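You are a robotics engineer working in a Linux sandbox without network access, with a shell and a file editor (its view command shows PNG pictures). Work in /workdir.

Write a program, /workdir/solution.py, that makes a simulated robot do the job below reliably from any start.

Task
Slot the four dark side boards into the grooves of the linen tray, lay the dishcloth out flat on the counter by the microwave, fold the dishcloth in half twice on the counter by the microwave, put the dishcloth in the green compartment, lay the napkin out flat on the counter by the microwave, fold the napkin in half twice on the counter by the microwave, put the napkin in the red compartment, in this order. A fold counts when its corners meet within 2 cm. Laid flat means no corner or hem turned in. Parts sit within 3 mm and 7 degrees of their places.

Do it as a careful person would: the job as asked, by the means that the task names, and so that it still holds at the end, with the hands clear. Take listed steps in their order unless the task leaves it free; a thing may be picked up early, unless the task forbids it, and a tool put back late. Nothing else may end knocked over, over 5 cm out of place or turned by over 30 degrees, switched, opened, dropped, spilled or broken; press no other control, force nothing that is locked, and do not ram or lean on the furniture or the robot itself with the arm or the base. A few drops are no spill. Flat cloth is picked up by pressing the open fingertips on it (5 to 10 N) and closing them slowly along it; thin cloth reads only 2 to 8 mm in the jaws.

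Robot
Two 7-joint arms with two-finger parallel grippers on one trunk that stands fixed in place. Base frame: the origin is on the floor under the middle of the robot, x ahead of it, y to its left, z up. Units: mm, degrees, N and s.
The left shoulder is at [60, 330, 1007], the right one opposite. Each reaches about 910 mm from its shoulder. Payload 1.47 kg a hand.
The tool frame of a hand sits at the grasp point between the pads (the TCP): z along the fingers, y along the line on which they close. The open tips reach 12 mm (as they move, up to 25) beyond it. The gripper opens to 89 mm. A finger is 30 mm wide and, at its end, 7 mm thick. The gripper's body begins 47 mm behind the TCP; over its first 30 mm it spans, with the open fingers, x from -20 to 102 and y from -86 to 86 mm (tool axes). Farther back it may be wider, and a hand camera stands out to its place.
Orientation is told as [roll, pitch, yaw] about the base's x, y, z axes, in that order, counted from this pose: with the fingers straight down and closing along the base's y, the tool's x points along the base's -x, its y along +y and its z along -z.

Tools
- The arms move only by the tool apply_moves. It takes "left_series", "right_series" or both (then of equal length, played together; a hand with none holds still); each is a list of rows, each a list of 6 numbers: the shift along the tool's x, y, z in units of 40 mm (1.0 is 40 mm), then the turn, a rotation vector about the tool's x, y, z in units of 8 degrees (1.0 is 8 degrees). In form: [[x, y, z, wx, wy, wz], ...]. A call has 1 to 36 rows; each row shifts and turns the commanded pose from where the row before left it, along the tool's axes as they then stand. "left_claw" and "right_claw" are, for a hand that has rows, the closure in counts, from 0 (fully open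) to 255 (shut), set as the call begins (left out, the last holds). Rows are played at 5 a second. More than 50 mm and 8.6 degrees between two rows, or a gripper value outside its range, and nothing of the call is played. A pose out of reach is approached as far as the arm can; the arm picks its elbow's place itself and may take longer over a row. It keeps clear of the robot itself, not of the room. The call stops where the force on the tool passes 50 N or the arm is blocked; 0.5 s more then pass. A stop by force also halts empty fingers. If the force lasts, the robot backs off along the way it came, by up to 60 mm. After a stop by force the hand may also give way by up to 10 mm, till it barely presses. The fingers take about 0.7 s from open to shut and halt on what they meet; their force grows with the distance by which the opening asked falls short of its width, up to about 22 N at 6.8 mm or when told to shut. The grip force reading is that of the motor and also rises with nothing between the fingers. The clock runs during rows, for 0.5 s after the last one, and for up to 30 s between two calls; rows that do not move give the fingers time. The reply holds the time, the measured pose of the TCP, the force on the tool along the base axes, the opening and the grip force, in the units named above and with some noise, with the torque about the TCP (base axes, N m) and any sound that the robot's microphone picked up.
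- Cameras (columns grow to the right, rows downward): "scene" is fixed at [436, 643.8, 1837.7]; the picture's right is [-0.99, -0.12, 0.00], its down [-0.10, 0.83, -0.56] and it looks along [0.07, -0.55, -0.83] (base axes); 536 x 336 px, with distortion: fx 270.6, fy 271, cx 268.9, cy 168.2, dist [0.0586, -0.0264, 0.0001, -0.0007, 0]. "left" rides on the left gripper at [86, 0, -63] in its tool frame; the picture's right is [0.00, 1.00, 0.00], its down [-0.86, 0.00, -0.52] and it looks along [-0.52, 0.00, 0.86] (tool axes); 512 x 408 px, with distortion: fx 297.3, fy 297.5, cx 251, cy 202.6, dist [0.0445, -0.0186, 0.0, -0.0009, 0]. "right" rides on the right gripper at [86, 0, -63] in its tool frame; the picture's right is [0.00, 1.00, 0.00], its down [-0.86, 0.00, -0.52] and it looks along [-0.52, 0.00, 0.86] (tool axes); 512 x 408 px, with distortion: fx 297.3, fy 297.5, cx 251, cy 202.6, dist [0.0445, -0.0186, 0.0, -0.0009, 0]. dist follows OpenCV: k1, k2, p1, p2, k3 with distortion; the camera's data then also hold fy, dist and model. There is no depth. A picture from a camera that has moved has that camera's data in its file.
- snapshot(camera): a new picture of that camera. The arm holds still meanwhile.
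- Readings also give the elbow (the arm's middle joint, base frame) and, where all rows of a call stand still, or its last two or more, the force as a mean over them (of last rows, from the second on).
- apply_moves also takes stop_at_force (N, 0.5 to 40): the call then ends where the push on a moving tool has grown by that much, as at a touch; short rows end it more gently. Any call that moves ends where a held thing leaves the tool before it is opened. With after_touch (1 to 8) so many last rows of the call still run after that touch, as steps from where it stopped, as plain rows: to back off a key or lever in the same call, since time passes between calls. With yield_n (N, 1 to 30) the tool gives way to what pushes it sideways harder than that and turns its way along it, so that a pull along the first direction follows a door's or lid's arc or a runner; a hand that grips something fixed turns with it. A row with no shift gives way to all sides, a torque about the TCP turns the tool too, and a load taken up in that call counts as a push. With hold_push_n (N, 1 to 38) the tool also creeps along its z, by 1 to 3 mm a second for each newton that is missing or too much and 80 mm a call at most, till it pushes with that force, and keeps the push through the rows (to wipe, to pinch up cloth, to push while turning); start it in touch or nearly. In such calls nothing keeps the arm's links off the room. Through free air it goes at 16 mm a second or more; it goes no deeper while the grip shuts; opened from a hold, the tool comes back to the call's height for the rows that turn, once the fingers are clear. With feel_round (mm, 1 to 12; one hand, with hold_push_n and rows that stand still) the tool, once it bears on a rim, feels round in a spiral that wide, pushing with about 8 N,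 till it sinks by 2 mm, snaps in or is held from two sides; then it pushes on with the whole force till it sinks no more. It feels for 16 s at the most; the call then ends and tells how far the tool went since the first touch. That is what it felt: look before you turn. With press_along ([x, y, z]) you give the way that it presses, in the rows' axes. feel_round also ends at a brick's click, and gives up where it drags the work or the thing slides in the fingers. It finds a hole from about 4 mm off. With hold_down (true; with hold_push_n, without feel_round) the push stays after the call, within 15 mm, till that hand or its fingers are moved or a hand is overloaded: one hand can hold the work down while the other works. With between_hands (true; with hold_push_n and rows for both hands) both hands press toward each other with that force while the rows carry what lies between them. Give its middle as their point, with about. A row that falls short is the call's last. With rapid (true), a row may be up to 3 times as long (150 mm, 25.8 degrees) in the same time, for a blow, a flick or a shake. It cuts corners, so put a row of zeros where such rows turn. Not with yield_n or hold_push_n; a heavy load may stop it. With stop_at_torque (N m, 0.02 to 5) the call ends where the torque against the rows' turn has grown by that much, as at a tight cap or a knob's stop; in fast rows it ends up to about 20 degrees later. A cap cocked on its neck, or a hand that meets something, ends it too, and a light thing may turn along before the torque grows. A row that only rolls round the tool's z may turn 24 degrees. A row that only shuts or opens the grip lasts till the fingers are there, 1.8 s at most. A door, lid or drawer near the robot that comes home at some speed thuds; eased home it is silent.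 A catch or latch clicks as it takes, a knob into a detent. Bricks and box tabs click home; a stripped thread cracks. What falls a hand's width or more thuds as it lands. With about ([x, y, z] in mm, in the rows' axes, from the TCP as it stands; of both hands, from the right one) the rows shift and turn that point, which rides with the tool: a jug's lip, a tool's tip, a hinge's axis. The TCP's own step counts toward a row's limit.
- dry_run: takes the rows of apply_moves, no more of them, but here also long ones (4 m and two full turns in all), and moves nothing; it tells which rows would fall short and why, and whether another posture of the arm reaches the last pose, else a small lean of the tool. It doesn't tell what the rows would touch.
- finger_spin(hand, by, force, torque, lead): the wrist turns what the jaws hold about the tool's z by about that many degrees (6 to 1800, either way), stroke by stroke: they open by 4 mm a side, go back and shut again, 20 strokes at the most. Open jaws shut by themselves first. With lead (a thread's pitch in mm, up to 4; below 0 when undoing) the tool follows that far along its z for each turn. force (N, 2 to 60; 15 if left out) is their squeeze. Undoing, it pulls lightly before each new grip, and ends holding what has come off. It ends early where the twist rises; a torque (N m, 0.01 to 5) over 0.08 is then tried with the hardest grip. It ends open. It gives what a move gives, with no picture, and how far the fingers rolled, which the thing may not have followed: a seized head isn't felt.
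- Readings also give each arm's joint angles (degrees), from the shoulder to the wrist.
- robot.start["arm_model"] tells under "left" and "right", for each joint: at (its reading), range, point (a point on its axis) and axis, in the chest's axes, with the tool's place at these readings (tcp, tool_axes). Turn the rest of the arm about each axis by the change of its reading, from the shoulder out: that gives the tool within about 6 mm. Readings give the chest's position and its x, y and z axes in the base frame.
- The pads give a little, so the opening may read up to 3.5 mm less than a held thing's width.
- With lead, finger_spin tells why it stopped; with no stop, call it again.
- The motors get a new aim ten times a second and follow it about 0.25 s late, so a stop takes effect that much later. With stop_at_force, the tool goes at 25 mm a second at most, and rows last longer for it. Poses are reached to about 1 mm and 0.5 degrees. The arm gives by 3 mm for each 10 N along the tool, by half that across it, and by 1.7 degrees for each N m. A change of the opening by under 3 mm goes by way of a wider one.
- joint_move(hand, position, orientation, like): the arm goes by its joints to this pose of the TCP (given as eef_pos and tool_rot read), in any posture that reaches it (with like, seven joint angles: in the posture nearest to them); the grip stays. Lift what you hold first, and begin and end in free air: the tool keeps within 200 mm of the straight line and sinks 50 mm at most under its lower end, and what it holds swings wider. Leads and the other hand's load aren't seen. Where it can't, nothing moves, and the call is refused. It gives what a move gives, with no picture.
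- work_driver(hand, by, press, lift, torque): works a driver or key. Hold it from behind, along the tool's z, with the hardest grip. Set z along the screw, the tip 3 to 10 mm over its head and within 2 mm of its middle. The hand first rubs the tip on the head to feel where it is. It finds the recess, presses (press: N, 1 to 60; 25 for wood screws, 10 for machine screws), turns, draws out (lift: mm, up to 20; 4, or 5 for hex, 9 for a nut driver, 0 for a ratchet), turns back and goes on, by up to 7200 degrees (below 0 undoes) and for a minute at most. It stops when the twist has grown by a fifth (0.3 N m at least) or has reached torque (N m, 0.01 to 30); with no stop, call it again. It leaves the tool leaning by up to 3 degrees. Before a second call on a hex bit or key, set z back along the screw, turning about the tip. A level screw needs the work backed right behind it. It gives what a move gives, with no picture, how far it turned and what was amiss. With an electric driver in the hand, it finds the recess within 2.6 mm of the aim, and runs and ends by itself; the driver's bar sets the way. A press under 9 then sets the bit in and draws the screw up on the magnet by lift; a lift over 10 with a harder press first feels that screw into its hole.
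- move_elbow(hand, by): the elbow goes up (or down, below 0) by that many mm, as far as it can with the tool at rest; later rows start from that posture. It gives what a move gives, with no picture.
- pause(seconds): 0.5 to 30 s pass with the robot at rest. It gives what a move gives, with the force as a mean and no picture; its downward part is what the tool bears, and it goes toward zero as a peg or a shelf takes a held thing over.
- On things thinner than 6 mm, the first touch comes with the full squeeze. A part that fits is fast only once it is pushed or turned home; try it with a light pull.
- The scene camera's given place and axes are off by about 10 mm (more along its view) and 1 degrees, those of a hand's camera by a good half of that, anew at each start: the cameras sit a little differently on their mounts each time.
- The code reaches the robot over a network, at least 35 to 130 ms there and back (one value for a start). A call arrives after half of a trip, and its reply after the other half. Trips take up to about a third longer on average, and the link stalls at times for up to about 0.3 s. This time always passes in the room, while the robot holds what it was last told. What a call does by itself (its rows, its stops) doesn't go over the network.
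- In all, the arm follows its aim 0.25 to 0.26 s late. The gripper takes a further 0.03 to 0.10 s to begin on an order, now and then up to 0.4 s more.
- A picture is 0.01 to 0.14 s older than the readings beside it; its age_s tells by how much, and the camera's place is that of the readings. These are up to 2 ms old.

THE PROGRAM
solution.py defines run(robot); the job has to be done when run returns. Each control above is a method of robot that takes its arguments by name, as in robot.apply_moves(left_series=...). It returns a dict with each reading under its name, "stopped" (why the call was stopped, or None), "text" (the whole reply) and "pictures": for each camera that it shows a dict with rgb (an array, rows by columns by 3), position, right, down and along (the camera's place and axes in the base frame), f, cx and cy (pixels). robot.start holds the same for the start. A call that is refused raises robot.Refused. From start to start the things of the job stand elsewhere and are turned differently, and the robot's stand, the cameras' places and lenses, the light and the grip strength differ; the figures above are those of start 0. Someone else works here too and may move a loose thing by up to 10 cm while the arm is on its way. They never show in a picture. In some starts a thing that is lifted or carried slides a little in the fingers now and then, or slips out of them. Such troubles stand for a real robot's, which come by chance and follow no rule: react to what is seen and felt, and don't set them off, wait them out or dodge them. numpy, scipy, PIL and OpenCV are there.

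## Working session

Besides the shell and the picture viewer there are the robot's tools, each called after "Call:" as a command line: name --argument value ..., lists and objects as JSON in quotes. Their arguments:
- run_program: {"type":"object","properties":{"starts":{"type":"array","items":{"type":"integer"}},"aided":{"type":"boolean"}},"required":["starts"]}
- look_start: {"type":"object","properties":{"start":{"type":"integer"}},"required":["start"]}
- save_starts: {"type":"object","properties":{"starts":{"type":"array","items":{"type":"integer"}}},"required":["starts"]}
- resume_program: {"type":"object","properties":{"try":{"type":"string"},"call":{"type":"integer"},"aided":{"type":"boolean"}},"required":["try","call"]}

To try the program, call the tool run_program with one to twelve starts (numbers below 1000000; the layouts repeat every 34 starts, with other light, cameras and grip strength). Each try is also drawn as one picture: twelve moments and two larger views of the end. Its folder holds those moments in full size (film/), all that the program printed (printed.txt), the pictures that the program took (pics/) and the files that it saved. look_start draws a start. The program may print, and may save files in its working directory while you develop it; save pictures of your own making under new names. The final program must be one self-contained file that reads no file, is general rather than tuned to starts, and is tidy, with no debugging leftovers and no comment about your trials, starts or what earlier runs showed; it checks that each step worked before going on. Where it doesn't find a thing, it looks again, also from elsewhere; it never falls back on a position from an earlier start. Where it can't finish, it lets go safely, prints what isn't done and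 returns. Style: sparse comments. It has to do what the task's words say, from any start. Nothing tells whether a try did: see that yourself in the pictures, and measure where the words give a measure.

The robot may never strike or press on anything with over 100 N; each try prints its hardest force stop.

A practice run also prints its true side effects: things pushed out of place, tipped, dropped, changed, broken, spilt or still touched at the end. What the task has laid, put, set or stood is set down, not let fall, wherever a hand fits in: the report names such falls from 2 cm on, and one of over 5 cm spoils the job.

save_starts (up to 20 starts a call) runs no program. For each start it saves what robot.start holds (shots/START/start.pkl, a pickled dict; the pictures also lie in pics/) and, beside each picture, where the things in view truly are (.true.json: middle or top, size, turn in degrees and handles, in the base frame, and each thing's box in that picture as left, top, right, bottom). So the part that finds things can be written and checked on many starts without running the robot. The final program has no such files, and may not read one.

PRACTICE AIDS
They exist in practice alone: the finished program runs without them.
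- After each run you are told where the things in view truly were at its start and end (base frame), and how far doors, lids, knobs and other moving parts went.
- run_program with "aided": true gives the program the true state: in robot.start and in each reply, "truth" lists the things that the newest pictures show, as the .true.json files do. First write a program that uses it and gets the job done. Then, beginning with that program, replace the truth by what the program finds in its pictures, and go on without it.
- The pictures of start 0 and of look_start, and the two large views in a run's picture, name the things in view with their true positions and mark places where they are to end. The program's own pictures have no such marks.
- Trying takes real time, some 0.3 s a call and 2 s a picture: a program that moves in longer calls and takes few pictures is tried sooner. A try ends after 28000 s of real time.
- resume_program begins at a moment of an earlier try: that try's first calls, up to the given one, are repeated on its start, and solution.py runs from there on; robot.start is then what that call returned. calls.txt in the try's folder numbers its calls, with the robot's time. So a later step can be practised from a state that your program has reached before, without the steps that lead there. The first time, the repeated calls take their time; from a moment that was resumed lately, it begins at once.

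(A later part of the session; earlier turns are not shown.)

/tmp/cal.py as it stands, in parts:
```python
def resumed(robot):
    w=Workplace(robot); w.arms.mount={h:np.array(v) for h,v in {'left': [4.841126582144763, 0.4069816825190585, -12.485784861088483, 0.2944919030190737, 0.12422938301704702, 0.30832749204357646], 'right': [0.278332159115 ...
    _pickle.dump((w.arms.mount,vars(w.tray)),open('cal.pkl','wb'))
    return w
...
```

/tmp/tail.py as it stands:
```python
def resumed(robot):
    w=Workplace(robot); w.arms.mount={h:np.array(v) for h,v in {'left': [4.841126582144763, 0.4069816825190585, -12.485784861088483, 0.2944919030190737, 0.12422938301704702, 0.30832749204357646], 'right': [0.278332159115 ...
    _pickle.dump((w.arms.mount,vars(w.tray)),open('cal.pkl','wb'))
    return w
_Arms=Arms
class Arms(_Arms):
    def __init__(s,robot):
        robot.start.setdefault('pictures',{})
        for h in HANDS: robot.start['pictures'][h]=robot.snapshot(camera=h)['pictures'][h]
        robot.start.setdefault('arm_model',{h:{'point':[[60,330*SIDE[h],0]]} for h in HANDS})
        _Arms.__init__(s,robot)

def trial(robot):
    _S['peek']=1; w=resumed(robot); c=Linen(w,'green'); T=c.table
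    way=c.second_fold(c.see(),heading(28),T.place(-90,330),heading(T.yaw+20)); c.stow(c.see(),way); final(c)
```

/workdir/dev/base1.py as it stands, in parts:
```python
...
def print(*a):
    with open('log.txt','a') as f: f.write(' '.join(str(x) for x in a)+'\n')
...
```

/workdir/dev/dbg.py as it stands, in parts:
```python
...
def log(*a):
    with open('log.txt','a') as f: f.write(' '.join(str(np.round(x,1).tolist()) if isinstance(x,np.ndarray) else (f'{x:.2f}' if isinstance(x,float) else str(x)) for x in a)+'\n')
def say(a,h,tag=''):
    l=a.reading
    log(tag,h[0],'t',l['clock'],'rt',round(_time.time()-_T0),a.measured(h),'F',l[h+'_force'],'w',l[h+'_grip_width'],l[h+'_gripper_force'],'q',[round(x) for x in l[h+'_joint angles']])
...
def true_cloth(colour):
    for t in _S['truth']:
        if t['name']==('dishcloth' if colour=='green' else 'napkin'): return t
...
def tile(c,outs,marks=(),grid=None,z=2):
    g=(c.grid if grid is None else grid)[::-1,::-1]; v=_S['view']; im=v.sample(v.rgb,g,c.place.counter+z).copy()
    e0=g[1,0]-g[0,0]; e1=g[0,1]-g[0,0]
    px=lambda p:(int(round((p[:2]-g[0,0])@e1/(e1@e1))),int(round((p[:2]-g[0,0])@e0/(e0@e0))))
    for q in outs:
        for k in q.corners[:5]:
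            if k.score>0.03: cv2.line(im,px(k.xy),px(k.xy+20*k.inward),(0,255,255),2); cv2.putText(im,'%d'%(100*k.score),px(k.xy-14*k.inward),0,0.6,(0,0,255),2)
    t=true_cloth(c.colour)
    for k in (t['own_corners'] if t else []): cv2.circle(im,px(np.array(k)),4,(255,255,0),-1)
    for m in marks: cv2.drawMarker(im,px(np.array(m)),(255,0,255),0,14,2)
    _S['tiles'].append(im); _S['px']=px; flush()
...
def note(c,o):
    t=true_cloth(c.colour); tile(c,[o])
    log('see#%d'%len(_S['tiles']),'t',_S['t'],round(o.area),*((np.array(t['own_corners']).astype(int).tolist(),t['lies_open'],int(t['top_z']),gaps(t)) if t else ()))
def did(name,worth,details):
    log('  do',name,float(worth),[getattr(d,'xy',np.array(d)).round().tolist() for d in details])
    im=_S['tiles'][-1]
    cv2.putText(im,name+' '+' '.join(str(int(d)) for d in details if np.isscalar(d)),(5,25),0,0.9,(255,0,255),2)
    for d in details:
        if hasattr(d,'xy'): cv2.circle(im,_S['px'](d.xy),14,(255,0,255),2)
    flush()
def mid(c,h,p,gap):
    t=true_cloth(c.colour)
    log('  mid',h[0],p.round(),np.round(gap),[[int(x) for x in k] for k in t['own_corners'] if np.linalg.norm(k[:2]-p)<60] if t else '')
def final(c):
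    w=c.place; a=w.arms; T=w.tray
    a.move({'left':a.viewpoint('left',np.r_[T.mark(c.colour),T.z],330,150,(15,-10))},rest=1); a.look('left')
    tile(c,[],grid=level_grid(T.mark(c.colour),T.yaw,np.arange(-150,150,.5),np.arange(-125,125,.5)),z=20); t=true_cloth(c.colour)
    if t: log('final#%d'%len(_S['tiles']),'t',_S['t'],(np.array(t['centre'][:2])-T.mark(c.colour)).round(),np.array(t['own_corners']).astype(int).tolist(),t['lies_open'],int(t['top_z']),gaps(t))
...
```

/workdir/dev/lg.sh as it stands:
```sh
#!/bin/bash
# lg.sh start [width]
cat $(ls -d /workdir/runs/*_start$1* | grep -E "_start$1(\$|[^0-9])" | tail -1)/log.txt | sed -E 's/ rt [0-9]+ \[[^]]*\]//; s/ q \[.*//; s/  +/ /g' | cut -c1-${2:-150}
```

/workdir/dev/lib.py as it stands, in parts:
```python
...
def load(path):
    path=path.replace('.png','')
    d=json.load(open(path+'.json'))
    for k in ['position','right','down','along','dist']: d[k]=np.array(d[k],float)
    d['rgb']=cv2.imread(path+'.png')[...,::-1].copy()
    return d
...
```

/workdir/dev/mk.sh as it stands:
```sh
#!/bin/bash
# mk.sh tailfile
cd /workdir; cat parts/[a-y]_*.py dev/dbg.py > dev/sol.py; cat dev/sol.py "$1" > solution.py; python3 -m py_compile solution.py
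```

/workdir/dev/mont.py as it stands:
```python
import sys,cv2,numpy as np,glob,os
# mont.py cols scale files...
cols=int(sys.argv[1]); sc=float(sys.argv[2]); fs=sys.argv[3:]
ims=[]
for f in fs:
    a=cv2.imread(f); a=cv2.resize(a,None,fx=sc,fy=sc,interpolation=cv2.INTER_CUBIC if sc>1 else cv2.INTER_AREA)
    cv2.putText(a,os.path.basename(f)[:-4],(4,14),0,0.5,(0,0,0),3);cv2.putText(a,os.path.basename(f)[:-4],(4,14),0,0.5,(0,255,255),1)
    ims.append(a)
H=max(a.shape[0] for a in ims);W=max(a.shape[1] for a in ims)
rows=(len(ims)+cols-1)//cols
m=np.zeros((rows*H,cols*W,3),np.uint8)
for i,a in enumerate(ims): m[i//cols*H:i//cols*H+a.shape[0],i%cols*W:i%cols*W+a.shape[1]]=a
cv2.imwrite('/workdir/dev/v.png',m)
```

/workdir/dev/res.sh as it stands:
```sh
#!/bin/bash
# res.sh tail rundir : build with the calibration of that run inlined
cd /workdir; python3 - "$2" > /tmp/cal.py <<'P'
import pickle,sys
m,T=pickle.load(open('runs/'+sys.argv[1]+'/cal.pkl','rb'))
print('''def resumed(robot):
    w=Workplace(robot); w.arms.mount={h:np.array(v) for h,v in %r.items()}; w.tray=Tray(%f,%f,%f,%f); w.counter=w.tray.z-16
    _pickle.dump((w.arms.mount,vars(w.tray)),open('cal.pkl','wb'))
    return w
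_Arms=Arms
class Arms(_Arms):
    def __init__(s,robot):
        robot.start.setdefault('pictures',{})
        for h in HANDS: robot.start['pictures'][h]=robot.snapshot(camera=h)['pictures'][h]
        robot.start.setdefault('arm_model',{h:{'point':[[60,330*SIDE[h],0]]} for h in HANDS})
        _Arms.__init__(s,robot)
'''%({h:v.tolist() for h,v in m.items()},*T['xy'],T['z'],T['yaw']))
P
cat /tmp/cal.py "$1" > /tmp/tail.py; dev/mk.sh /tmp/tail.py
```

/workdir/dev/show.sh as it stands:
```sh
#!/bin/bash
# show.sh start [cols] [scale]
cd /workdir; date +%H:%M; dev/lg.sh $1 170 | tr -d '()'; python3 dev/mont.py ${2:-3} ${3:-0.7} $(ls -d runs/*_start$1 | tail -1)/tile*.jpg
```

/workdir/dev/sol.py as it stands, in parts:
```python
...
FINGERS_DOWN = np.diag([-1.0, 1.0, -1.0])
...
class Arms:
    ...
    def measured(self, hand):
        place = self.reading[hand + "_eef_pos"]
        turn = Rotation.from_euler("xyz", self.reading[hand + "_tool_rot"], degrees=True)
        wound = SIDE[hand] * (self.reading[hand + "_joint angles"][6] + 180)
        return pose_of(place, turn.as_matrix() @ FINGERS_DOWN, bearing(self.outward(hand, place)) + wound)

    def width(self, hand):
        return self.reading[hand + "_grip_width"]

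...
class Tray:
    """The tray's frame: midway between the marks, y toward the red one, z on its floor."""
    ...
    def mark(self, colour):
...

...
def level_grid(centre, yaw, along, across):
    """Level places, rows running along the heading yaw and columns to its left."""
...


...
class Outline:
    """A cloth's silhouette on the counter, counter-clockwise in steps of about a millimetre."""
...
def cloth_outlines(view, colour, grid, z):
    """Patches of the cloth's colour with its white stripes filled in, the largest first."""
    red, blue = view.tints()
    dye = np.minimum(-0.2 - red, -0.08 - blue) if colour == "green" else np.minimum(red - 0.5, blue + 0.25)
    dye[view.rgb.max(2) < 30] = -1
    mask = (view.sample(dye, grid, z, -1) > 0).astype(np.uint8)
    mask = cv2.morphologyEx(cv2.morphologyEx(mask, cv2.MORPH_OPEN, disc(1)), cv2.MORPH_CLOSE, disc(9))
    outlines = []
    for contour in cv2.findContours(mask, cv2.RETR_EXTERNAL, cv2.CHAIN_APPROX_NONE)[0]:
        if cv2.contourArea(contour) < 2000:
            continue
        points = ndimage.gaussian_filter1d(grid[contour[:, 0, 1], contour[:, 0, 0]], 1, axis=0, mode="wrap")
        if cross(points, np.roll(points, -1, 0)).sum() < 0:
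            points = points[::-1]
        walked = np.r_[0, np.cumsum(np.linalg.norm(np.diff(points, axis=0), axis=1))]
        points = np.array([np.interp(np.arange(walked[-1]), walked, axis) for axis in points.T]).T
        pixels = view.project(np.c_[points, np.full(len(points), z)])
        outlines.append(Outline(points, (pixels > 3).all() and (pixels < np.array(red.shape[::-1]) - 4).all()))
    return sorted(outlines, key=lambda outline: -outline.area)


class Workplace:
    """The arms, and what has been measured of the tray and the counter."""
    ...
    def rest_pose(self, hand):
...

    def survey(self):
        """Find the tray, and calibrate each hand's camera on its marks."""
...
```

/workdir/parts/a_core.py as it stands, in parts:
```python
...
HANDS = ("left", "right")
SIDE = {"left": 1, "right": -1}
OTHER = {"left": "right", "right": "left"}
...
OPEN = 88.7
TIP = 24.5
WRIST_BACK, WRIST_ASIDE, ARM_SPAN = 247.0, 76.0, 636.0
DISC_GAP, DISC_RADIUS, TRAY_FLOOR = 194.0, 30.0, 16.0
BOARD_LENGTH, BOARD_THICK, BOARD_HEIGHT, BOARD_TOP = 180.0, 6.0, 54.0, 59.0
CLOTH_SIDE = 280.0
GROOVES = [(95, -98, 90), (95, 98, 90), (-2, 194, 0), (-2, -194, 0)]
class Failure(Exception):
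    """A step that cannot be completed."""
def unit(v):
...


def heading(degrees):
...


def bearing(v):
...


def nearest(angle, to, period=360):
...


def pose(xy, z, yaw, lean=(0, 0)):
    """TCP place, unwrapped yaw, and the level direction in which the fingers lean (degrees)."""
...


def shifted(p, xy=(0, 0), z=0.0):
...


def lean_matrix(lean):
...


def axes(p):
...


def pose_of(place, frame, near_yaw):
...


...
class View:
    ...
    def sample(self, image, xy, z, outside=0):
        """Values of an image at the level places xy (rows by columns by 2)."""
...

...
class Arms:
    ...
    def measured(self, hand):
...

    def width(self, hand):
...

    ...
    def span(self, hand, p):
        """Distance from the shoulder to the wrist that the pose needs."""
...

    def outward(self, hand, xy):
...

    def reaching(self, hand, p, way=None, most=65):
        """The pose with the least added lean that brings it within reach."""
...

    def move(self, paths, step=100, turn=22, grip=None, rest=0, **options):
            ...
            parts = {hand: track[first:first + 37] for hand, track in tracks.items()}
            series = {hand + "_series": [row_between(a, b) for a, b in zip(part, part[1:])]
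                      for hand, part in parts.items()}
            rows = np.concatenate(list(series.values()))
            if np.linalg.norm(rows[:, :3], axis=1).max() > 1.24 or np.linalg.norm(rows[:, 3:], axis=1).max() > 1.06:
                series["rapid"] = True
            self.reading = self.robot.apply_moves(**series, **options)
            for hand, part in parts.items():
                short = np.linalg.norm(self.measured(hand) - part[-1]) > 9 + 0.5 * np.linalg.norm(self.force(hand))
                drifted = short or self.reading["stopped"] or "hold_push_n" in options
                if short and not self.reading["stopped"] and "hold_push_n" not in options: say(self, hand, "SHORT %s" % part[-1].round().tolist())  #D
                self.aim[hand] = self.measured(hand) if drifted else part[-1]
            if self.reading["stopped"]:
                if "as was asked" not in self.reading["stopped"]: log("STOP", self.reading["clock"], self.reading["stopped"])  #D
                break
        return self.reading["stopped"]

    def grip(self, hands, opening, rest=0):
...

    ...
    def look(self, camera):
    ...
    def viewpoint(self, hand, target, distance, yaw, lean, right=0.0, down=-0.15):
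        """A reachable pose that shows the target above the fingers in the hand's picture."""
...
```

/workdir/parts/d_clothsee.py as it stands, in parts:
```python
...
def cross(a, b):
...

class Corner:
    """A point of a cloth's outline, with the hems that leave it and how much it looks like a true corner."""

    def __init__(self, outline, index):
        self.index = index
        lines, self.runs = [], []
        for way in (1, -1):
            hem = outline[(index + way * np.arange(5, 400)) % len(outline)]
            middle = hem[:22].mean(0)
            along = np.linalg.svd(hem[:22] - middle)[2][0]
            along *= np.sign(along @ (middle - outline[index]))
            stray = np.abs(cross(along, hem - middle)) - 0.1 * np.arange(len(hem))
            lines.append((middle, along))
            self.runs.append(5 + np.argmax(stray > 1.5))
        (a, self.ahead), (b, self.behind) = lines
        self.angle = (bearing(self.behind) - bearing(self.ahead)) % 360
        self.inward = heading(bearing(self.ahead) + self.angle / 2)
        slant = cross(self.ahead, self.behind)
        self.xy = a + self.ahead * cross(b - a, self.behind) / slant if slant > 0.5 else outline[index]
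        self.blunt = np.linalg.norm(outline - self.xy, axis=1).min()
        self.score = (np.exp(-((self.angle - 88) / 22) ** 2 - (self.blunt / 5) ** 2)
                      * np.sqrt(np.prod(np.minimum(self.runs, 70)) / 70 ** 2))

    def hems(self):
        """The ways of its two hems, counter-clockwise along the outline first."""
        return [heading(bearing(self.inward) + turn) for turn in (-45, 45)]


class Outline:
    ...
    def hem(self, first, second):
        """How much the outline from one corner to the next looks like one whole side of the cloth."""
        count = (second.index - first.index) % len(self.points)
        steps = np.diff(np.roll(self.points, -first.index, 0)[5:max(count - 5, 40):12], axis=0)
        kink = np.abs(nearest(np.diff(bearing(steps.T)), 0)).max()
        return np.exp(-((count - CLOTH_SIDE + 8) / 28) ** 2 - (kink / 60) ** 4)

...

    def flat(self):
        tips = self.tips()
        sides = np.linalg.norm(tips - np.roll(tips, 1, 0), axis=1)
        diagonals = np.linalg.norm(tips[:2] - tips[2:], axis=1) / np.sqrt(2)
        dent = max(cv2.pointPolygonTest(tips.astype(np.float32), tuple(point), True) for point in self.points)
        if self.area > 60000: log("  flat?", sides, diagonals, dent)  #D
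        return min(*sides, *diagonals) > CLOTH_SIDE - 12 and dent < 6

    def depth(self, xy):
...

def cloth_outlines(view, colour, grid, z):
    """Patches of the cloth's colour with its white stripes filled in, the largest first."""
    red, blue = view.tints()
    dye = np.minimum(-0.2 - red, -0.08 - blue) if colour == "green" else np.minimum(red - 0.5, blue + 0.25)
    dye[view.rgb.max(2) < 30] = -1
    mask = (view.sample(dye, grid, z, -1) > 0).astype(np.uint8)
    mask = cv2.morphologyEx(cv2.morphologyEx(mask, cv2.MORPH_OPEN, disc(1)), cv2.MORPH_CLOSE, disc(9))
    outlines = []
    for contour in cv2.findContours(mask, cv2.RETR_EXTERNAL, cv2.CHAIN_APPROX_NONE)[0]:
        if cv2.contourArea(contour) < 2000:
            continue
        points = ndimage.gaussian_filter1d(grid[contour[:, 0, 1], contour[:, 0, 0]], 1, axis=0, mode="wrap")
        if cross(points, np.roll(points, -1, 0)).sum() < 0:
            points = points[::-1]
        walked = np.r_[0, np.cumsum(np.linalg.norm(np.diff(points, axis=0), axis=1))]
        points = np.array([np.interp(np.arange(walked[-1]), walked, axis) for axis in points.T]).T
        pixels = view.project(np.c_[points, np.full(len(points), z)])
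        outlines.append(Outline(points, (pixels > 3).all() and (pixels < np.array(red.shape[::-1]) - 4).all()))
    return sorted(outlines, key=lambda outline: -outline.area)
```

View /workdir/dev/v.png

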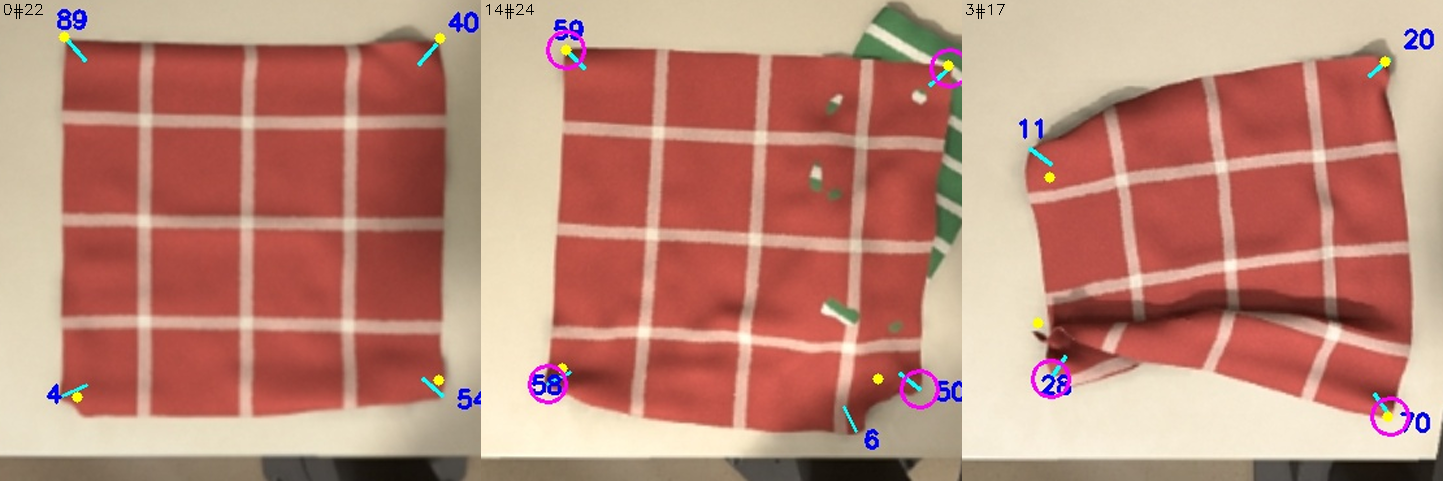

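```bash
cd /workdir && cat > parts/h_fingers.py <<'P'


class Mishap(Exception):
    """A move that went wrong and can be tried again."""


class Pinch:
    """A hand's hold on a hem, beside the point tip: way is square to that hem and across runs along it."""

    def __init__(self, hand, tip, way, across, bite=BITE, lean=0.0):
        self.hand, self.tip, self.way, self.bite, self.lean = hand, tip, way, bite, lean * across
        self.inset = 18 + lean / 4
        self.xy = tip + bite * way + self.inset * across
        self.gape = bite + 10
        self.yaw = None

    def twist(self, way):
        return nearest(bearing(way) - bearing(self.way), 0)

    def raised(self, rise):
        return pose(self.xy, rise, self.yaw, self.lean)


class Hem:
    """One side of a cloth between both hands, its corners length apart."""

    def __init__(self, pinches, length):
        self.pinches, self.length = pinches, length

    def left(self, way):
        first, second = self.pinches
        return heading(bearing(way) + 90) * np.sign(cross(first.way + second.way, first.xy - second.xy))

    def lifted(self, stages):
        return {p.hand: [shifted(p.raised(rise), along * p.way) for along, rise in stages] for p in self.pinches}

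    def place(self, pinch, base, way):
        return base + (self.length / 2 - pinch.inset) * SIDE[pinch.hand] * self.left(way)

    def paths(self, base, way, stages):
        """Waypoints for stages, each a distance from base toward way and a rise."""
        return {p.hand: [pose(self.place(p, base + along * way, way), rise, p.yaw + p.twist(way),
                              -np.linalg.norm(p.lean) * SIDE[p.hand] * self.left(way)) for along, rise in stages]
                for p in self.pinches}


class Fingers:
    """Works on cloth with poses that give the fingertips' place and their rise over the counter."""

    HULL = np.array([(x, y * share, z) for share in (-1, -0.5, 0, 0.5, 1) for x, y, z in
                     [(-20, 80, -47), (20, 80, -47), (-20, 80, -77), (20, 80, -77), (60, 25, -47), (102, 25, -47),
                      (105, 25, -77), (-40, 40, -105), (-42, 42, -140), (-45, 45, -180), (-15, 40, 0), (15, 40, 0)]])

    def __init__(self, place):
        self.place, self.arms = place, place.arms

    def tcp(self, hand, tips, way=None):
        p = upright = shifted(tips, z=self.place.counter + TIP)
        spare = max(0, int(60 - np.linalg.norm(tips[4:])))
        for _ in range(3):
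            p = np.r_[upright[:4], self.arms.reaching(hand, np.r_[p[:4], tips[4:]], way, spare)[4:]]
            frame = axes(p)
            p = shifted(p, -TIP * frame[:2, 2], 15 * abs(frame[2, 0]) - TIP * (1 + frame[2, 2]))
        return p

    def straddling(self, pinch):
        """The open fingertips' pose, level on both sides of the hem; None if the hand can't get there."""
        hand, tray = pinch.hand, self.place.tray
        tips = shifted(pinch.raised(0), -pinch.gape / 2 * pinch.way)
        p = self.tcp(hand, tips, heading(nearest(pinch.yaw, bearing(self.arms.outward(hand, tips)), 180)))
        hull = p[:3] + self.HULL @ axes(p).T
        local = (hull[:, :2] - tray.xy) @ np.array([heading(tray.yaw), heading(tray.yaw + 90)]).T
        room = hull[:, 2] - self.place.counter - BOARD_TOP * (np.abs(local) < TRAY_HALF + 6).all(1)
        return np.r_[tips[:4], p[4:]] if room.min() > 6 and self.arms.span(hand, p) < ARM_SPAN + 3 else None

    def wind(self, pinch, goal, way):
        """Choose the wrist's turn so that it can twist to way at goal; returns how awkward that is."""
        strains = {}
        for pinch.yaw in bearing(pinch.way) + np.arange(-630, 631, 180):
            ends = SIDE[pinch.hand] * np.array([pinch.yaw + turn - bearing(self.arms.outward(pinch.hand, xy))
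                                                for turn, xy in ((0, pinch.xy), (pinch.twist(way), goal))])
            start = self.straddling(pinch) if np.abs(ends - 180).max() < 168 else None
            strains[pinch.yaw] = np.inf if start is None else abs(ends.mean() - 205) + 8 * np.linalg.norm(start[4:])
        pinch.yaw = min(strains, key=strains.get)
        return strains[pinch.yaw]

    def move(self, paths, **options):
        paths = {hand: [self.tcp(hand, p) for p in np.atleast_2d(path)] for hand, path in paths.items()}
        stopped = self.arms.move(paths, **options)
        if stopped:
            raise Mishap(stopped)

    def carry(self, paths, step=20, turn=8, **options):
        self.move(paths, step=step, turn=turn, **options)
        if not all(map(self.holds, paths)):
            raise Mishap("the cloth slipped out")

    def pinch(self, pinches, press=10):
        """Press both fingertips down, and sweep the cloth up to the inner one with the outer one."""
        arms = self.arms
        starts = {p.hand: self.straddling(p) for p in pinches}
        if any(p is None for p in starts.values()):
            raise Mishap("out of reach")
        gapes = np.linspace(pinches[0].gape, 0, 5)
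        shortened = 0.00236 * np.maximum(gapes - 16, 0) ** 2
        self.move({hand: [shifted(p, z=110), shifted(p, z=25)] for hand, p in starts.items()},
                  step=[90, 35], grip=gapes[0], rest=1)
        log("   drift", *[(arms.measured(hand) - arms.aim[hand]) for hand in starts])  #D
        arms.aim.update({hand: arms.measured(hand) for hand in starts})
        self.move({hand: shifted(p, z=-shortened[0] - 2) for hand, p in starts.items()}, step=8)
        for gape, growth in zip(gapes[1:], -np.diff(shortened)):
            for _ in range(6 if gape == gapes[1] else 2 if gape > 20 else 0):
                tilts = {p.hand: 1.2 * self.rocks(p) for p in pinches}
                if not any(tilts.values()) and min(arms.force(hand)[2] for hand in starts) > 0.65 * press:
                    break
                arms.move({p.hand: self.bearing_down(p, press, 0, tilts[p.hand]) for p in pinches})
            arms.move({p.hand: shifted(self.bearing_down(p, press, gapes[0] / 10, 0), z=growth) for p in pinches}, grip=gape)
        for hand in starts: say(arms, hand, "shut")  #D
        if not all(map(self.holds, starts)):
            raise Mishap("the pinch came up empty")

    def rocks(self, pinch):
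        """Whether the inner fingertip bears nearly all of the push."""
        arms, hand = self.arms, pinch.hand
        force = arms.force(hand)
        moment = 1000 * np.array(arms.reading[hand + "_moment"]) - np.cross(TIP * axes(arms.aim[hand])[:, 2], force)
        return force[2] > 3 and cross(moment, pinch.way) > 0.22 * force[2] * (arms.width(hand) + 7)

    def bearing_down(self, pinch, press, sweep, tilt):
        """The hand's next pose: nearer to the wanted push, and with the outer fingertip tilted down."""
        aim = self.arms.aim[pinch.hand]
        rise = (0.25 if sweep else 0.5) * (self.arms.force(pinch.hand)[2] - press) - 0.2 * tilt
        place = aim[:3] + np.r_[(sweep - np.radians(tilt) * TIP) * pinch.way, rise]
        return pose_of(place, lean_matrix(tilt * pinch.way) @ axes(aim), aim[3])

    def holds(self, hand):
        return 1 < self.arms.width(hand) < 25

    def let_go(self, hands, opening=OPEN):
        arms = self.arms
        arms.grip(hands, opening, rest=1)
        arms.move({hand: [shifted(arms.aim[hand], z=z) for z in (30, 110)] for hand in hands}, step=[15, 45])
P
cat > parts/i_linen.py <<'P'


class Linen:
    """Flattens, folds and stows one cloth on the counter to the left of the tray."""

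    def __init__(self, place, colour):
        self.place, self.arms, self.colour = place, place.arms, colour
        self.fingers = Fingers(place)
        self.table = place.tray
        self.middle = self.table.place(20, 415)
        self.ahead, self.left = heading(self.table.yaw), heading(self.table.yaw + 90)
        self.grid = level_grid(self.table.xy, self.table.yaw, np.arange(-200.0, 400), np.arange(200.0, 700))
        self.tried, self.areas = [], []
        self.folds, self.way = 0, None

    def outlines(self, hand):
        return cloth_outlines(self.arms.look(hand), self.colour, self.grid, self.place.counter + 2)

    def see(self):
        arms = self.arms
        for x, y in ((80, 420), (210, 470), (40, 330), (40, 540), (190, 330)):
            above = arms.viewpoint("left", np.r_[self.table.place(x, y), self.place.counter], 470, 180, (22, 0))
            arms.move({"left": above, "right": self.place.rest_pose("right")}, grip=OPEN, rest=1)
            outline = next(iter(self.outlines("left")), None)
            if outline and outline.whole:
                note(self, outline)  #D
                return outline
        raise Failure("it was not found")

    def spot(self, x, y):
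        """A corner of the square where the cloth is to lie; x and y are signs."""
        return self.middle + CLOTH_SIDE / 2 * (x * self.ahead + y * self.left)

    def in_place(self, outline):
        spots = [self.spot(x, y) for x in (-1, 1) for y in (-1, 1)]
        return all(np.linalg.norm(outline.tips() - spot, axis=1).min() < 45 for spot in spots)

    def open_out(self, outline):
        """Do the most promising of the moves that the outline allows."""
        self.areas.append(outline.area / CLOTH_SIDE ** 2)
        for worth, action, details in sorted(self.options(outline), key=lambda option: -option[0]):
            did(action.__name__, worth, details)  #D
            before = self.tried
            self.tried = before[-4:] + [corner.xy for corner in details if isinstance(corner, Corner)]
            if action(*details):
                return
            self.tried = before
        raise Failure("it lies out of reach")

    def options(self, outline):
        def fresh(corner):
            return (corner.score + 0.01) * 0.3 ** sum(np.linalg.norm(corner.xy - xy) < 15 for xy in self.tried)

        for corner in outline.corners:
            out = unit(corner.xy - outline.centre) - 0.7 * corner.inward + (self.middle - outline.centre) / 150
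            x, y = np.sign(out @ self.ahead - 0.6), np.sign(out @ self.left)
            gain = (self.spot(x, y) - corner.xy) @ unit(x * self.ahead + y * self.left)
            yield fresh(corner) * np.clip(gain / 90, 0.02, 1) * 0.6, self.drag, (corner, x, y)
        for right, left in itertools.permutations(outline.corners[:0 if self.stuck() else 6], 2):
            chord = left.xy - right.xy
            if not (175 < np.linalg.norm(chord) < CLOTH_SIDE + 10 and -8 < bearing(chord) - self.table.yaw < 165):
                continue
            hems = outline.hem(left, right), outline.hem(right, left)
            body = hems[0] - hems[1] if max(hems) > 0.3 else cross(right.inward + left.inward, chord)
            yield min(fresh(left), fresh(right)) * (0.35 + 1.2 * max(hems)), self.spread, (left, right, np.sign(body))

    def stuck(self):
        """Whether the cloth has stayed doubled through the last moves."""
        return len(self.areas) > 3 and max(self.areas[-3:]) < min(self.areas[-4] + 0.04, 0.7)

    def drag(self, corner, x, y):
        """Draw one corner low over the counter to its place; of a doubled cloth, the top layer only."""
        out = unit(x * self.ahead + y * self.left)
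        twist = np.clip(nearest(bearing(-out) - bearing(corner.inward), 0), -130, 130)
        goal = self.spot(x, y) - 46 * out
        pinches = [Pinch("left", corner.xy, *hems) for hems in itertools.permutations(corner.hems())]
        for pinch in pinches if self.stuck() else ():
            pinch.xy, pinch.gape = pinch.xy + 16 * corner.inward, 40
        strains = [self.fingers.wind(pinch, goal, heading(bearing(pinch.way) + twist)) for pinch in pinches]
        if np.isinf(min(strains)):
            return False
        pinch = pinches[np.argmin(strains)]
        self.fingers.pinch([pinch], 5 if self.stuck() else 9)
        start, end = pinch.raised(0), pose(goal, 16, pinch.yaw + twist)
        rise = min(55, np.linalg.norm(goal - pinch.xy) / 4)
        self.fingers.carry({"left": [shifted(0.8 * start + 0.2 * end, z=rise), shifted(end, -20 * out, rise / 5), end]}, 30, 14)
        self.fingers.let_go(["left"])
        return True

    def spread(self, left, right, sign):
        """Hold one side taut and let the cloth hang; then swing it out, or draw it in over the counter's edge."""
        body = sign * self.ahead
        hem = Hem([Pinch(hand, corner.xy, *corner.hems()[::-int(sign) * SIDE[hand]])
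                   for hand, corner in zip(HANDS, (left, right))], CLOTH_SIDE - 10)
        goals = [self.middle + 125 * SIDE[hand] * self.left for hand in HANDS]
        if hem.left(body) @ self.left < 0.5 or np.isinf([self.fingers.wind(p, goal, body) for p, goal in zip(hem.pinches, goals)]).any():
            return False
        self.fingers.pinch(hem.pinches, 9)
        self.fingers.carry(hem.lifted([(0, 80)]), 35)
        if sign > 0:
            self.fingers.carry(hem.paths(self.middle, body, [(-85, 272)]), 30, rest=5)
            self.fingers.carry(hem.paths(self.middle, body, [(-25, 272), (35, 255), (-15, 180), (-55, 110), (-80, 70), (-104, 28)]),
                               [150] * 5 + [20])
        else:
            self.fingers.carry(hem.paths(self.middle, body, [(120, 270), (205, 265), (205, 260), (205, 185), (90, 160),
                                                             (-50, 90), (-104, 28)]), [30, 25, 2, 20, 25, 25, 20])
        self.fingers.let_go(HANDS)
        return True

    def wide_hem(self, outline, base, way):
        left, right = outline.end(self.ahead)
        inward = heading(bearing(left - right) - 90)
        hem = Hem([Pinch(hand, tip, inward, SIDE[hand] * unit(right - left)) for hand, tip in zip(HANDS, (left, right))],
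                  np.linalg.norm(left - right))
        for pinch in hem.pinches:
            self.fingers.wind(pinch, hem.place(pinch, base, way), way)
        return hem

    def narrow_hem(self, outline, body, bite):
        """Bring both hands over the end opposite body, leaning apart, with both cameras toward its left."""
        left, right = outline.end(body)
        across = unit(left - right)
        hem = Hem([Pinch(hand, tip, heading(bearing(across) - 90), -SIDE[hand] * across, bite, lean)
                   for hand, tip, lean in zip(HANDS, (left, right), (8, 32))], np.linalg.norm(left - right))
        for pinch in hem.pinches:
            pinch.yaw = bearing(across) + 180 * SIDE[pinch.hand]
            self.fingers.move({pinch.hand: shifted(pinch.raised(170), 50 * SIDE[pinch.hand] * across)})
        return hem

    def lift_layers(self, hem):
        """Pinch a hem of several layers, and see that none of them stays behind on the counter."""
        self.fingers.pinch(hem.pinches, 12)
        self.fingers.carry(hem.lifted([(5, 55)]))
        first, second = hem.pinches
        grid = level_grid((first.xy + second.xy) / 2, bearing(first.way), np.arange(-110.0, -25), np.arange(-60.0, 80))
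        view = self.arms.look("left")
        behind = (view.sample(cloth_dye(view, self.colour), grid, self.place.counter + 2, -1) > 0).sum()
        lifted(self, behind)  #D
        if behind > 1e9:
            self.fingers.carry(hem.lifted([(-25, 28)]))
            raise Mishap("a layer was missed")

    def part(self):
        arms = self.arms
        across = unit((arms.aim["left"] - arms.aim["right"])[:2])
        arms.move({hand: shifted(arms.aim[hand], 50 * SIDE[hand] * across, 40) for hand in HANDS})
        arms.move({"right": self.place.rest_pose("right")})

    def lower_hem(self, hem, base, way):
        """The middle of the lower half's hem and the way from there to the crease, as both hands see them."""
        left, gaps = hem.left(way), {}
        for hand in HANDS:
            patches = self.outlines(hand)
            if patches:
                corner = bounding_corner(np.concatenate([patch.points for patch in patches]), -way, SIDE[hand] * left)
                gap = corner - base - hem.length / 2 * SIDE[hand] * left
                mid(self, hand, corner, [gap @ way, gap @ left])  #D
                if np.linalg.norm(gap) < 60:
                    gaps[hand] = gap
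        if len(gaps) < 2:
            return base + sum(gaps.values()), way
        shift = (gaps["left"] + gaps["right"]) / 2
        if self.folds:
            shift += (gaps["left"] - shift) @ left * left
        return base + shift, unit(way + (gaps["right"] - gaps["left"]) @ way / hem.length * left)

    def fold(self, hem, base, way):
        """Let the cloth hang, trail its lower half down from base toward way, and bring the rest back over it."""
        self.fingers.carry(hem.lifted([(30, 200)]), 30)
        self.fingers.carry(hem.paths(base, way, [(-70, 265), (-70, 255), (-55, 228), (30, 190), (180, 110), (120, 62)]),
                           [25, 2, 15, 20, 20, 18], rest=1)
        for stages in ([(78, 44)], [(BITE + 12, 38), (BITE, 28)]):
            base, way = self.lower_hem(hem, base, way)
            self.fingers.carry(hem.paths(base, way, stages), 15, rest=1)
        self.fingers.let_go(HANDS, 80)
        self.part()
        self.folds, self.way = self.folds + 1, way

    def stow(self, outline):
        """Carry the folded cloth by all four hems, and trail it down into its compartment."""
        tray = self.place.tray
        hem = self.narrow_hem(outline, self.way, 58)
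        self.lift_layers(hem)
        self.fingers.carry(hem.lifted([(25, 175)]))
        stages = np.array([(0, 165), (55, 150), (55, 142), (55, 92), (45, 78), (15, 55), (-8, 36), (-16, 30)])
        self.fingers.carry(hem.paths(tray.mark(self.colour) - 3 * heading(tray.yaw), heading(tray.yaw), stages + (0, TRAY_FLOOR)),
                           [25, 20, 2] + [15] * 5)
        self.fingers.let_go(HANDS, 80)
        self.part()

    def recover(self):
        """Lay down whatever is still held, and clear the hands."""
        arms = self.arms
        arms.aim = {hand: arms.measured(hand) for hand in HANDS}
        holding = [hand for hand in HANDS if self.fingers.holds(hand) and arms.aim[hand][2] > self.place.counter + 75]
        idle = [hand for hand in HANDS if hand not in holding and arms.aim[hand][2] < self.place.counter + 200]
        if idle:
            self.fingers.let_go(idle, 70)
        if len(holding) == 1:
            arms.move({OTHER[holding[0]]: self.place.rest_pose(OTHER[holding[0]])}, step=45)
        if holding:
            shift = self.spot(-0.6, -0.2) - np.mean([arms.aim[hand][:2] for hand in holding], axis=0)
            arms.move({hand: [pose(arms.aim[hand][:2] + shift + along * self.ahead, self.place.counter + rise, *np.split(arms.aim[hand][3:], [1]))
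                              for along, rise in ((60, 220), (0, 50))] for hand in holding}, step=25)
            self.fingers.let_go(holding, 70)
        self.part()

    def put_away(self):
        for _ in range(22):
            outline = self.see()
            if not judge(self, outline):  #D
                self.folds = 0
            try:
                if self.folds == 2:
                    self.stow(outline)
                    return
                if self.folds == 1:
                    hem = self.narrow_hem(outline, heading(bearing(self.way) + 90), BITE)
                    self.lift_layers(hem)
                    self.fold(hem, self.table.place(-100, 330), heading(self.table.yaw + 12))
                elif judge(self, outline) and self.in_place(outline):
                    base, way = self.table.place(10, 430), heading(self.table.yaw - 70)
                    hem = self.wide_hem(outline, base, way)
                    self.fingers.pinch(hem.pinches)
                    self.fold(hem, base, way)
                else:
                    self.open_out(outline)
            except Mishap as mishap:
                log("MISHAP", mishap)  #D
                self.recover()
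        raise Failure("it could not be laid flat and folded")
P
python3 - <<'P'
s=open('parts/i_linen.py').read()
s=s.replace("self.place.counter + rise, *np.split(arms.aim[hand][3:], [1]))","self.place.counter + rise, arms.aim[hand][3], arms.aim[hand][4:])")
open('parts/i_linen.py','w').write(s)
s=open('parts/a_core.py').read()
s=s.replace("CLOTH_SIDE = 280.0","TRAY_HALF = np.array([102.0, 203.0])\nCLOTH_SIDE, BITE = 290.0, 44.0").replace("9 + 0.5 * np.linalg.norm(self.force(hand))","10 + 1.2 * np.linalg.norm(self.force(hand))")
open('parts/a_core.py','w').write(s)
s=open('parts/d_clothsee.py').read()
s=s.replace('''class Corner:''','''def bounding_corner(points, out, aside):
    """Where the outermost hems meet at the corner that lies toward out and aside."""
    near = points[np.linalg.norm(points - points[np.argmax(points @ (out + aside / 2))], axis=1) < 22]
    return (near @ out).max() * out + (near @ aside).max() * aside


class Corner:''')
s=s.replace("(count - CLOTH_SIDE + 8) / 28","(count - CLOTH_SIDE + 14) / 30")
s=s.replace('''    def flat(self):''','''    def end(self, body):
        """The left and the right corner of the side opposite body."""
        tips = self.tips(body)
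        way = unit(tips[2] + tips[3] - tips[0] - tips[1])
        return [bounding_corner(self.points, -way, heading(bearing(way) + turn)) for turn in (90, -90)]

    def flat(self):''')
s=s.replace('''def cloth_outlines(view, colour, grid, z):
    """Patches of the cloth's colour with its white stripes filled in, the largest first."""
    red, blue''','''def cloth_dye(view, colour):
    """Positive where the picture has the cloth's colour."""
    red, blue''').replace('''    mask = (view.sample(dye, grid''','''    return dye


def cloth_outlines(view, colour, grid, z):
    """Patches of the cloth's colour with its white stripes filled in, the largest first."""
    mask = (view.sample(cloth_dye(view, colour), grid''')
open('parts/d_clothsee.py','w').write(s)
s=open('dev/dbg.py').read()
s=s.replace('''    t=true_cloth(c.colour); tile(c,[o])
''','''    t=true_cloth(c.colour); tile(c,[o]); keep(c,'see',o.points)
''')
s+='''def keep(c,kind,extra=None):
    v=_S['view']; _S['kept']=_S.get('kept',0)+1
    _pickle.dump(dict(kind=kind,tile=len(_S['tiles']),colour=c.colour,folds=c.folds,way=c.way,picture=v.picture,mount=c.arms.mount['left'],tray=vars(c.table),truth=true_cloth(c.colour),extra=extra,aim=c.arms.aim),open('k%03d.pkl'%_S['kept'],'wb'))
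def judge(c,o):
    t=true_cloth(c.colour); k=np.array(t['own_corners']); d=np.linalg.norm(k[:,None]-k,axis=2); s=np.sort(d[np.triu_indices(4,1)])
    if c.folds==2: return s[-1]<40
    if c.folds==1: return s[1]<25
    return t['lies_open']>=0.95 and s[0]>268 and max(o.depth(p) for p in k)<5 and k[:,2].max()<925
def lifted(c,behind):
    t=true_cloth(c.colour); keep(c,'lift',behind); log('  lifted',behind,t and np.array(t['own_corners']).astype(int).tolist(),[c.arms.width(h) for h in HANDS])
'''
s=s.replace("t=true_cloth(c.colour)\n    if t: log('final","t=true_cloth(c.colour); keep(c,'final')\n    if t: log('final")
open('dev/dbg.py','w').write(s)
P
cat > dev/t_cloth.py <<'P'
def trial(robot):
    w=Workplace(robot); a=w.arms; w.survey()
    _pickle.dump((a.mount,vars(w.tray)),open('cal.pkl','wb'))
    for colour in ('green','red'):
        c=Linen(w,colour); c.put_away(); final(c)
P
cat > dev/t_e12.py <<'P'
def trial(robot):
    w=resumed(robot); c=Linen(w,'green'); c.put_away(); final(c)
P
dev/res.sh dev/t_e12.py 024_start3
```

```text
(no output)
```

Call:
resume_program --try "024_start3" --call 62 --aided true

```text
start 3: the program ran to its end; ended at 84 s after 4 calls; force stops 0; side effects: none; picture: runs/033_start3/film.png
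truly, at the start (base frame, mm): side board middle [530.0, -336.0, 942.0], turned 5.0 degrees; side board middle [533.0, -370.0, 942.0], turned 5.0 degrees; side board middle [536.0, -404.0, 942.0], turned 5.0 degrees; side board middle [539.0, -438.0, 942.0], turned 5.0 degrees; dishcloth middle [681.0, 200.0, 929.0], its own corners [[641.0, 293.0, 929.0], [749.0, 229.0, 911.0], [743.0, 196.0, 920.0], [566.0, 221.0, 911.0]], 26% lying open; counter by the microwave top [680.0, 300.0, 910.0], turned -90.0 degrees; green compartment top [552.0, -192.0, 926.0], turned -90.0 degrees; napkin middle [825.0, 443.0, 933.0], its own corners [[836.0, 419.0, 911.0], [801.0, 338.0, 913.0], [846.0, 374.0, 911.0], [826.0, 527.0, 911.0]], 20% lying open; red compartment top [552.0, 2.0, 926.0], turned -90.0 degrees; linen tray middle [555.0, -95.0, 933.0], turned -90.0 degrees; slotted rack middle [535.0, -387.0, 918.0], turned -85.0 degrees
truly, at the end (base frame, mm): side board middle [530.0, -336.0, 942.0], turned 5.0 degrees; side board middle [533.0, -370.0, 942.0], turned 5.0 degrees; side board middle [536.0, -404.0, 942.0], turned 5.0 degrees; side board middle [539.0, -438.0, 942.0], turned 5.0 degrees; dishcloth middle [592.0, 310.0, 911.0], its own corners [[721.0, 463.0, 911.0], [732.0, 178.0, 914.0], [457.0, 158.0, 911.0], [444.0, 438.0, 913.0]], 98% lying open; counter by the microwave top [680.0, 300.0, 910.0], turned -90.0 degrees; green compartment top [552.0, -192.0, 926.0], turned -90.0 degrees; napkin middle [825.0, 443.0, 933.0], its own corners [[836.0, 419.0, 911.0], [801.0, 338.0, 913.0], [846.0, 374.0, 911.0], [826.0, 527.0, 911.0]], 20% lying open; red compartment top [552.0, 2.0, 926.0], turned -90.0 degrees; slotted rack middle [535.0, -387.0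, 918.0], turned -85.0 degrees; cheddar strip middle [507.0, -522.0, 920.0], turned -2.0 degrees; cheddar strip middle [603.0, -522.0, 920.0], turned 2.0 degrees; ham strip middle [507.0, -594.0, 921.0], turned -2.0 degrees; ham strip middle [603.0, -594.0, 921.0], turned 2.0 degrees; linen tray middle [555.0, -95.0, 933.0], turned -90.0 degrees; filling tray middle [555.0, -630.0, 914.0], turned -90.0 degrees
```

```bash
/workdir/dev/show.sh 3 4 0.6
```

```text
18:42
 1067, in put_away
 outline = self.see
 File "solution.py", line 881, in see
 outline = nextiterself.outlines"left", None
 ~~~~~~~~~~~~~^^^^^^^^
 File "solution.py", line 874, in outlines
 return cloth_outlinesself.arms.lookhand, self.colour, self.grid, self.place.counter + 2
 File "solution.py", line 496, in cloth_outlines
 outlines.appendOutlinepoints, pixels > 3.all and pixels < np.arrayred.shape[::-1] - 4.all
 ^^^
NameError: name 'red' is not defined
[ WARN:0@0.008] global loadsave.cpp:275 findDecoder imread_('runs/033_start3/tile*.jpg'): can't open/read file: check file path/integrity
Traceback (most recent call last):
  File "/workdir/dev/mont.py", line 6, in <module>
    a=cv2.imread(f); a=cv2.resize(a,None,fx=sc,fy=sc,interpolation=cv2.INTER_CUBIC if sc>1 else cv2.INTER_AREA)
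                       ~~~~~~~~~~^^^^^^^^^^^^^^^^^^^^^^^^^^^^^^^^^^^^^^^^^^^^^^^^^^^^^^^^^^^^^^^^^^^^^^^^^^^^^^
cv2.error: OpenCV(4.12.0) /io/opencv/modules/imgproc/src/resize.cpp:4208: error: (-215:Assertion failed) !ssize.empty() in function 'resize'
```

View /workdir/dev/v.png

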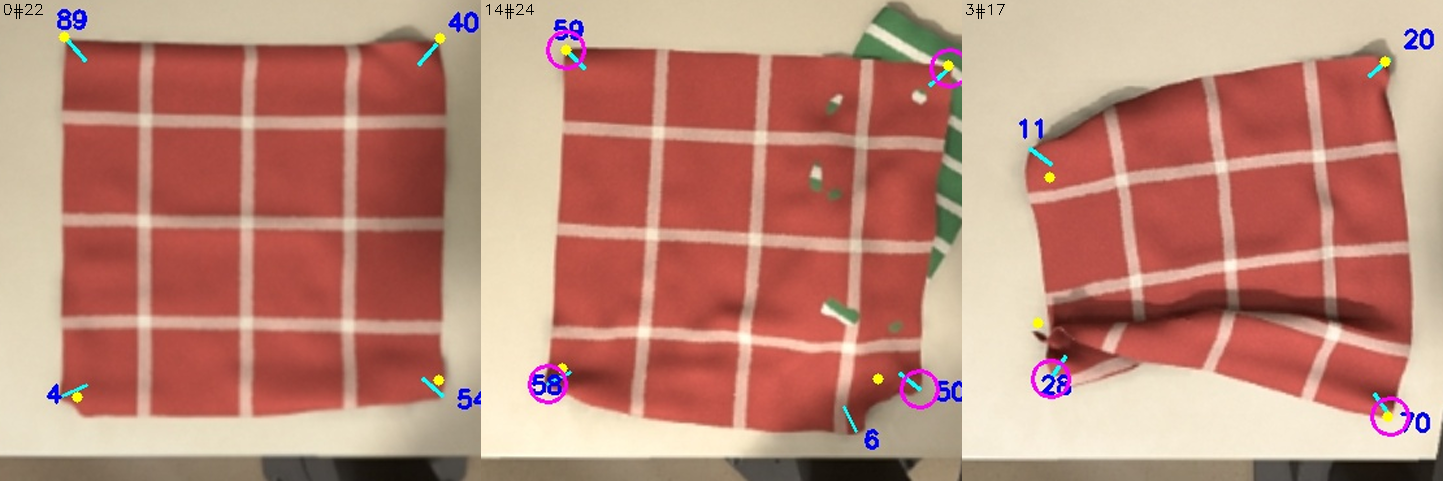

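```bash
cd /workdir && sed -i 's/np.array(red.shape\[::-1\]) - 4/np.array(view.rgb.shape[1::-1]) - 4/' parts/d_clothsee.py && cat > dev/mock.py <<'P'
import sys,os,pickle,glob; sys.path.insert(0,'/workdir/dev'); os.makedirs('/tmp/mock',exist_ok=True); os.chdir('/tmp/mock'); os.system('rm -f /tmp/mock/*')
import sol; from sol import *
from lib import load
class Robot:
    class Refused(Exception): pass
    def __init__(s):
        s.start=pickle.load(open('/workdir/shots/3/start.pkl','rb')); s.r=dict(s.start); s.t=0; s.arms=None
        s.P={h:np.array(s.start[h+'_eef_pos']) for h in HANDS}; s.R={h:Rotation.from_euler('xyz',s.start[h+'_tool_rot'],degrees=True).as_matrix()@FINGERS_DOWN for h in HANDS}; s.yaw={}
    def apply_moves(s,**k):
        r=dict(s.r); a=s.arms
        for h in HANDS:
            s.yaw.setdefault(h,a.aim[h][3]); worst=0
            for row in k.get(h+'_series',[]):
                row=np.array(row); m=3 if k.get('rapid') else 1
                assert np.linalg.norm(row[:3])*40<=50*m+.01 and np.linalg.norm(row[3:])*8<=8.6*m+.01,row
                s.P[h]=s.P[h]+s.R[h]@row[:3]*40; s.R[h]=s.R[h]@Rotation.from_rotvec(row[3:]*8,degrees=True).as_matrix()
                p=pose_of(s.P[h],s.R[h],s.yaw[h]); s.yaw[h]=p[3]; w=SIDE[h]*(p[3]-bearing(a.outward(h,p)))
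                if (a.span(h,p)>ARM_SPAN+8 or abs(w-180)>175) and not worst: print('  reach',h,p.round(),round(a.span(h,p)),round(w)); worst=1
                r[h+'_joint angles']=[0]*6+[w-180]
            if h+'_claw' in k: r[h+'_grip_width']=max(3,OPEN*(1-k[h+'_claw']/255))
            r[h+'_eef_pos']=s.P[h].tolist(); r[h+'_tool_rot']=Rotation.from_matrix(s.R[h]@FINGERS_DOWN).as_euler('xyz',degrees=True).tolist()
            r[h+'_force']=[0,0,max(0,936-s.P[h][2])*1.3]
        s.t+=0.5+0.2*max(len(k.get(h+'_series',[])) for h in HANDS); r['clock']=s.t; r['stopped']=None; s.r=r; return r
    def snapshot(s,camera): return dict(pictures={camera:s.pic},truth=[])
def setup(off=(50,50)):
    R=Robot(); w=Workplace(R); R.arms=w.arms; w.tray=Tray(505+off[0],-145+off[1],926,0); w.counter=910; w.arms.move({h:w.rest_pose(h) for h in HANDS}); return R,w
def rect(c,yaw,a,b):
    k=[c+x*a/2*heading(yaw)+y*b/2*heading(yaw+90) for x,y in((-1,-1),(1,-1),(1,1),(-1,1))]
    return Outline(np.concatenate([np.linspace(k[i-1],k[i],int(np.linalg.norm(k[i]-k[i-1])),endpoint=False) for i in range(4)]),True)
if __name__=='__main__':
  for off in ((0,0),(50,50),(0,100),(-50,-50),(-50,50)):
    R,w=setup(off); c=Linen(w,'green'); T=w.tray; print(off)
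    R.pic=load(sorted(glob.glob('/workdir/runs/033_start3/pics/*left.png'))[-1]); c.see()
    o=rect(c.middle,0,284,284)
    for worth,act,det in c.options(o):
        if worth>0.3:
            ok=act(*det); print(' ',act.__name__,[(d.xy-T.xy).round().tolist() for d in det[:2]],det[2],ok,w.arms.aim['right'].round() if ok else ''); c.see()
    c.drag(o.corners[0],1,1)
    seq=iter([o,rect(T.place(10,430)+72*heading(-70),20,288,144),rect(T.place(-100,330)+72*heading(12),12,144,144)])
    c.see=lambda: next(seq); c.outlines=lambda h:[]; sol.judge=lambda c,o:True; c.put_away(); c.recover()
  os.system('grep -E "MISHAP|SHORT" log.txt | cut -c1-100 | head')
P
dev/res.sh dev/t_e12.py 024_start3; python3 dev/mock.py 2>&1 | tail -50
```

```text
(0, 0)
  spread [[162.0, 557.0], [-122.0, 557.0]] 1.0 False 
  spread [[-122.0, 557.0], [-122.0, 273.0]] 1.0 True [ 421.  148. 1072.  -90.    0.    0.]
  spread [[162.0, 273.0], [-122.0, 273.0]] -1.0 True [ 625.  144. 1074.  -90.   17.   14.]
  spread [[162.0, 557.0], [162.0, 273.0]] -1.0 True [ 625.  144. 1074.  -90.   17.   14.]
(50, 50)
  spread [[162.0, 557.0], [-122.0, 557.0]] 1.0 False 
  spread [[-122.0, 557.0], [-122.0, 273.0]] 1.0 True [ 471.  198. 1072.  -90.    5.    6.]
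  spread [[162.0, 273.0], [-122.0, 273.0]] -1.0 True [ 670.  191. 1074.  -90.   27.   23.]
  spread [[162.0, 557.0], [162.0, 273.0]] -1.0 False 
(0, 100)
  spread [[162.0, 557.0], [-122.0, 557.0]] 1.0 False 
  spread [[-122.0, 557.0], [-122.0, 273.0]] 1.0 True [ 421.  248. 1073.  -90.    6.    9.]
  spread [[162.0, 273.0], [-122.0, 273.0]] -1.0 True [ 621.  240. 1075.  -90.   25.   26.]
  spread [[162.0, 557.0], [162.0, 273.0]] -1.0 True [ 621.  240. 1075.  -90.   25.   26.]
(-50, -50)
  spread [[162.0, 557.0], [-122.0, 557.0]] 1.0 True [ 371.   98. 1072.  -90.    0.    0.]
  spread [[-122.0, 557.0], [-122.0, 273.0]] 1.0 True [ 371.   98. 1072.  -90.    0.    0.]
  spread [[162.0, 273.0], [-122.0, 273.0]] -1.0 True [ 579.   98. 1072.  -90.    7.    6.]
  spread [[162.0, 557.0], [162.0, 273.0]] -1.0 True [ 579.   98. 1072.  -90.    7.    6.]
(-50, 50)
  spread [[162.0, 557.0], [-122.0, 557.0]] 1.0 False 
  spread [[-122.0, 557.0], [-122.0, 273.0]] 1.0 True [ 371.  198. 1072.  -90.    0.    0.]
  spread [[162.0, 273.0], [-122.0, 273.0]] -1.0 True [ 575.  194. 1074.  -90.   15.   15.]
  spread [[162.0, 557.0], [162.0, 273.0]] -1.0 True [ 575.  194. 1074.  -90.   15.   15.]
```

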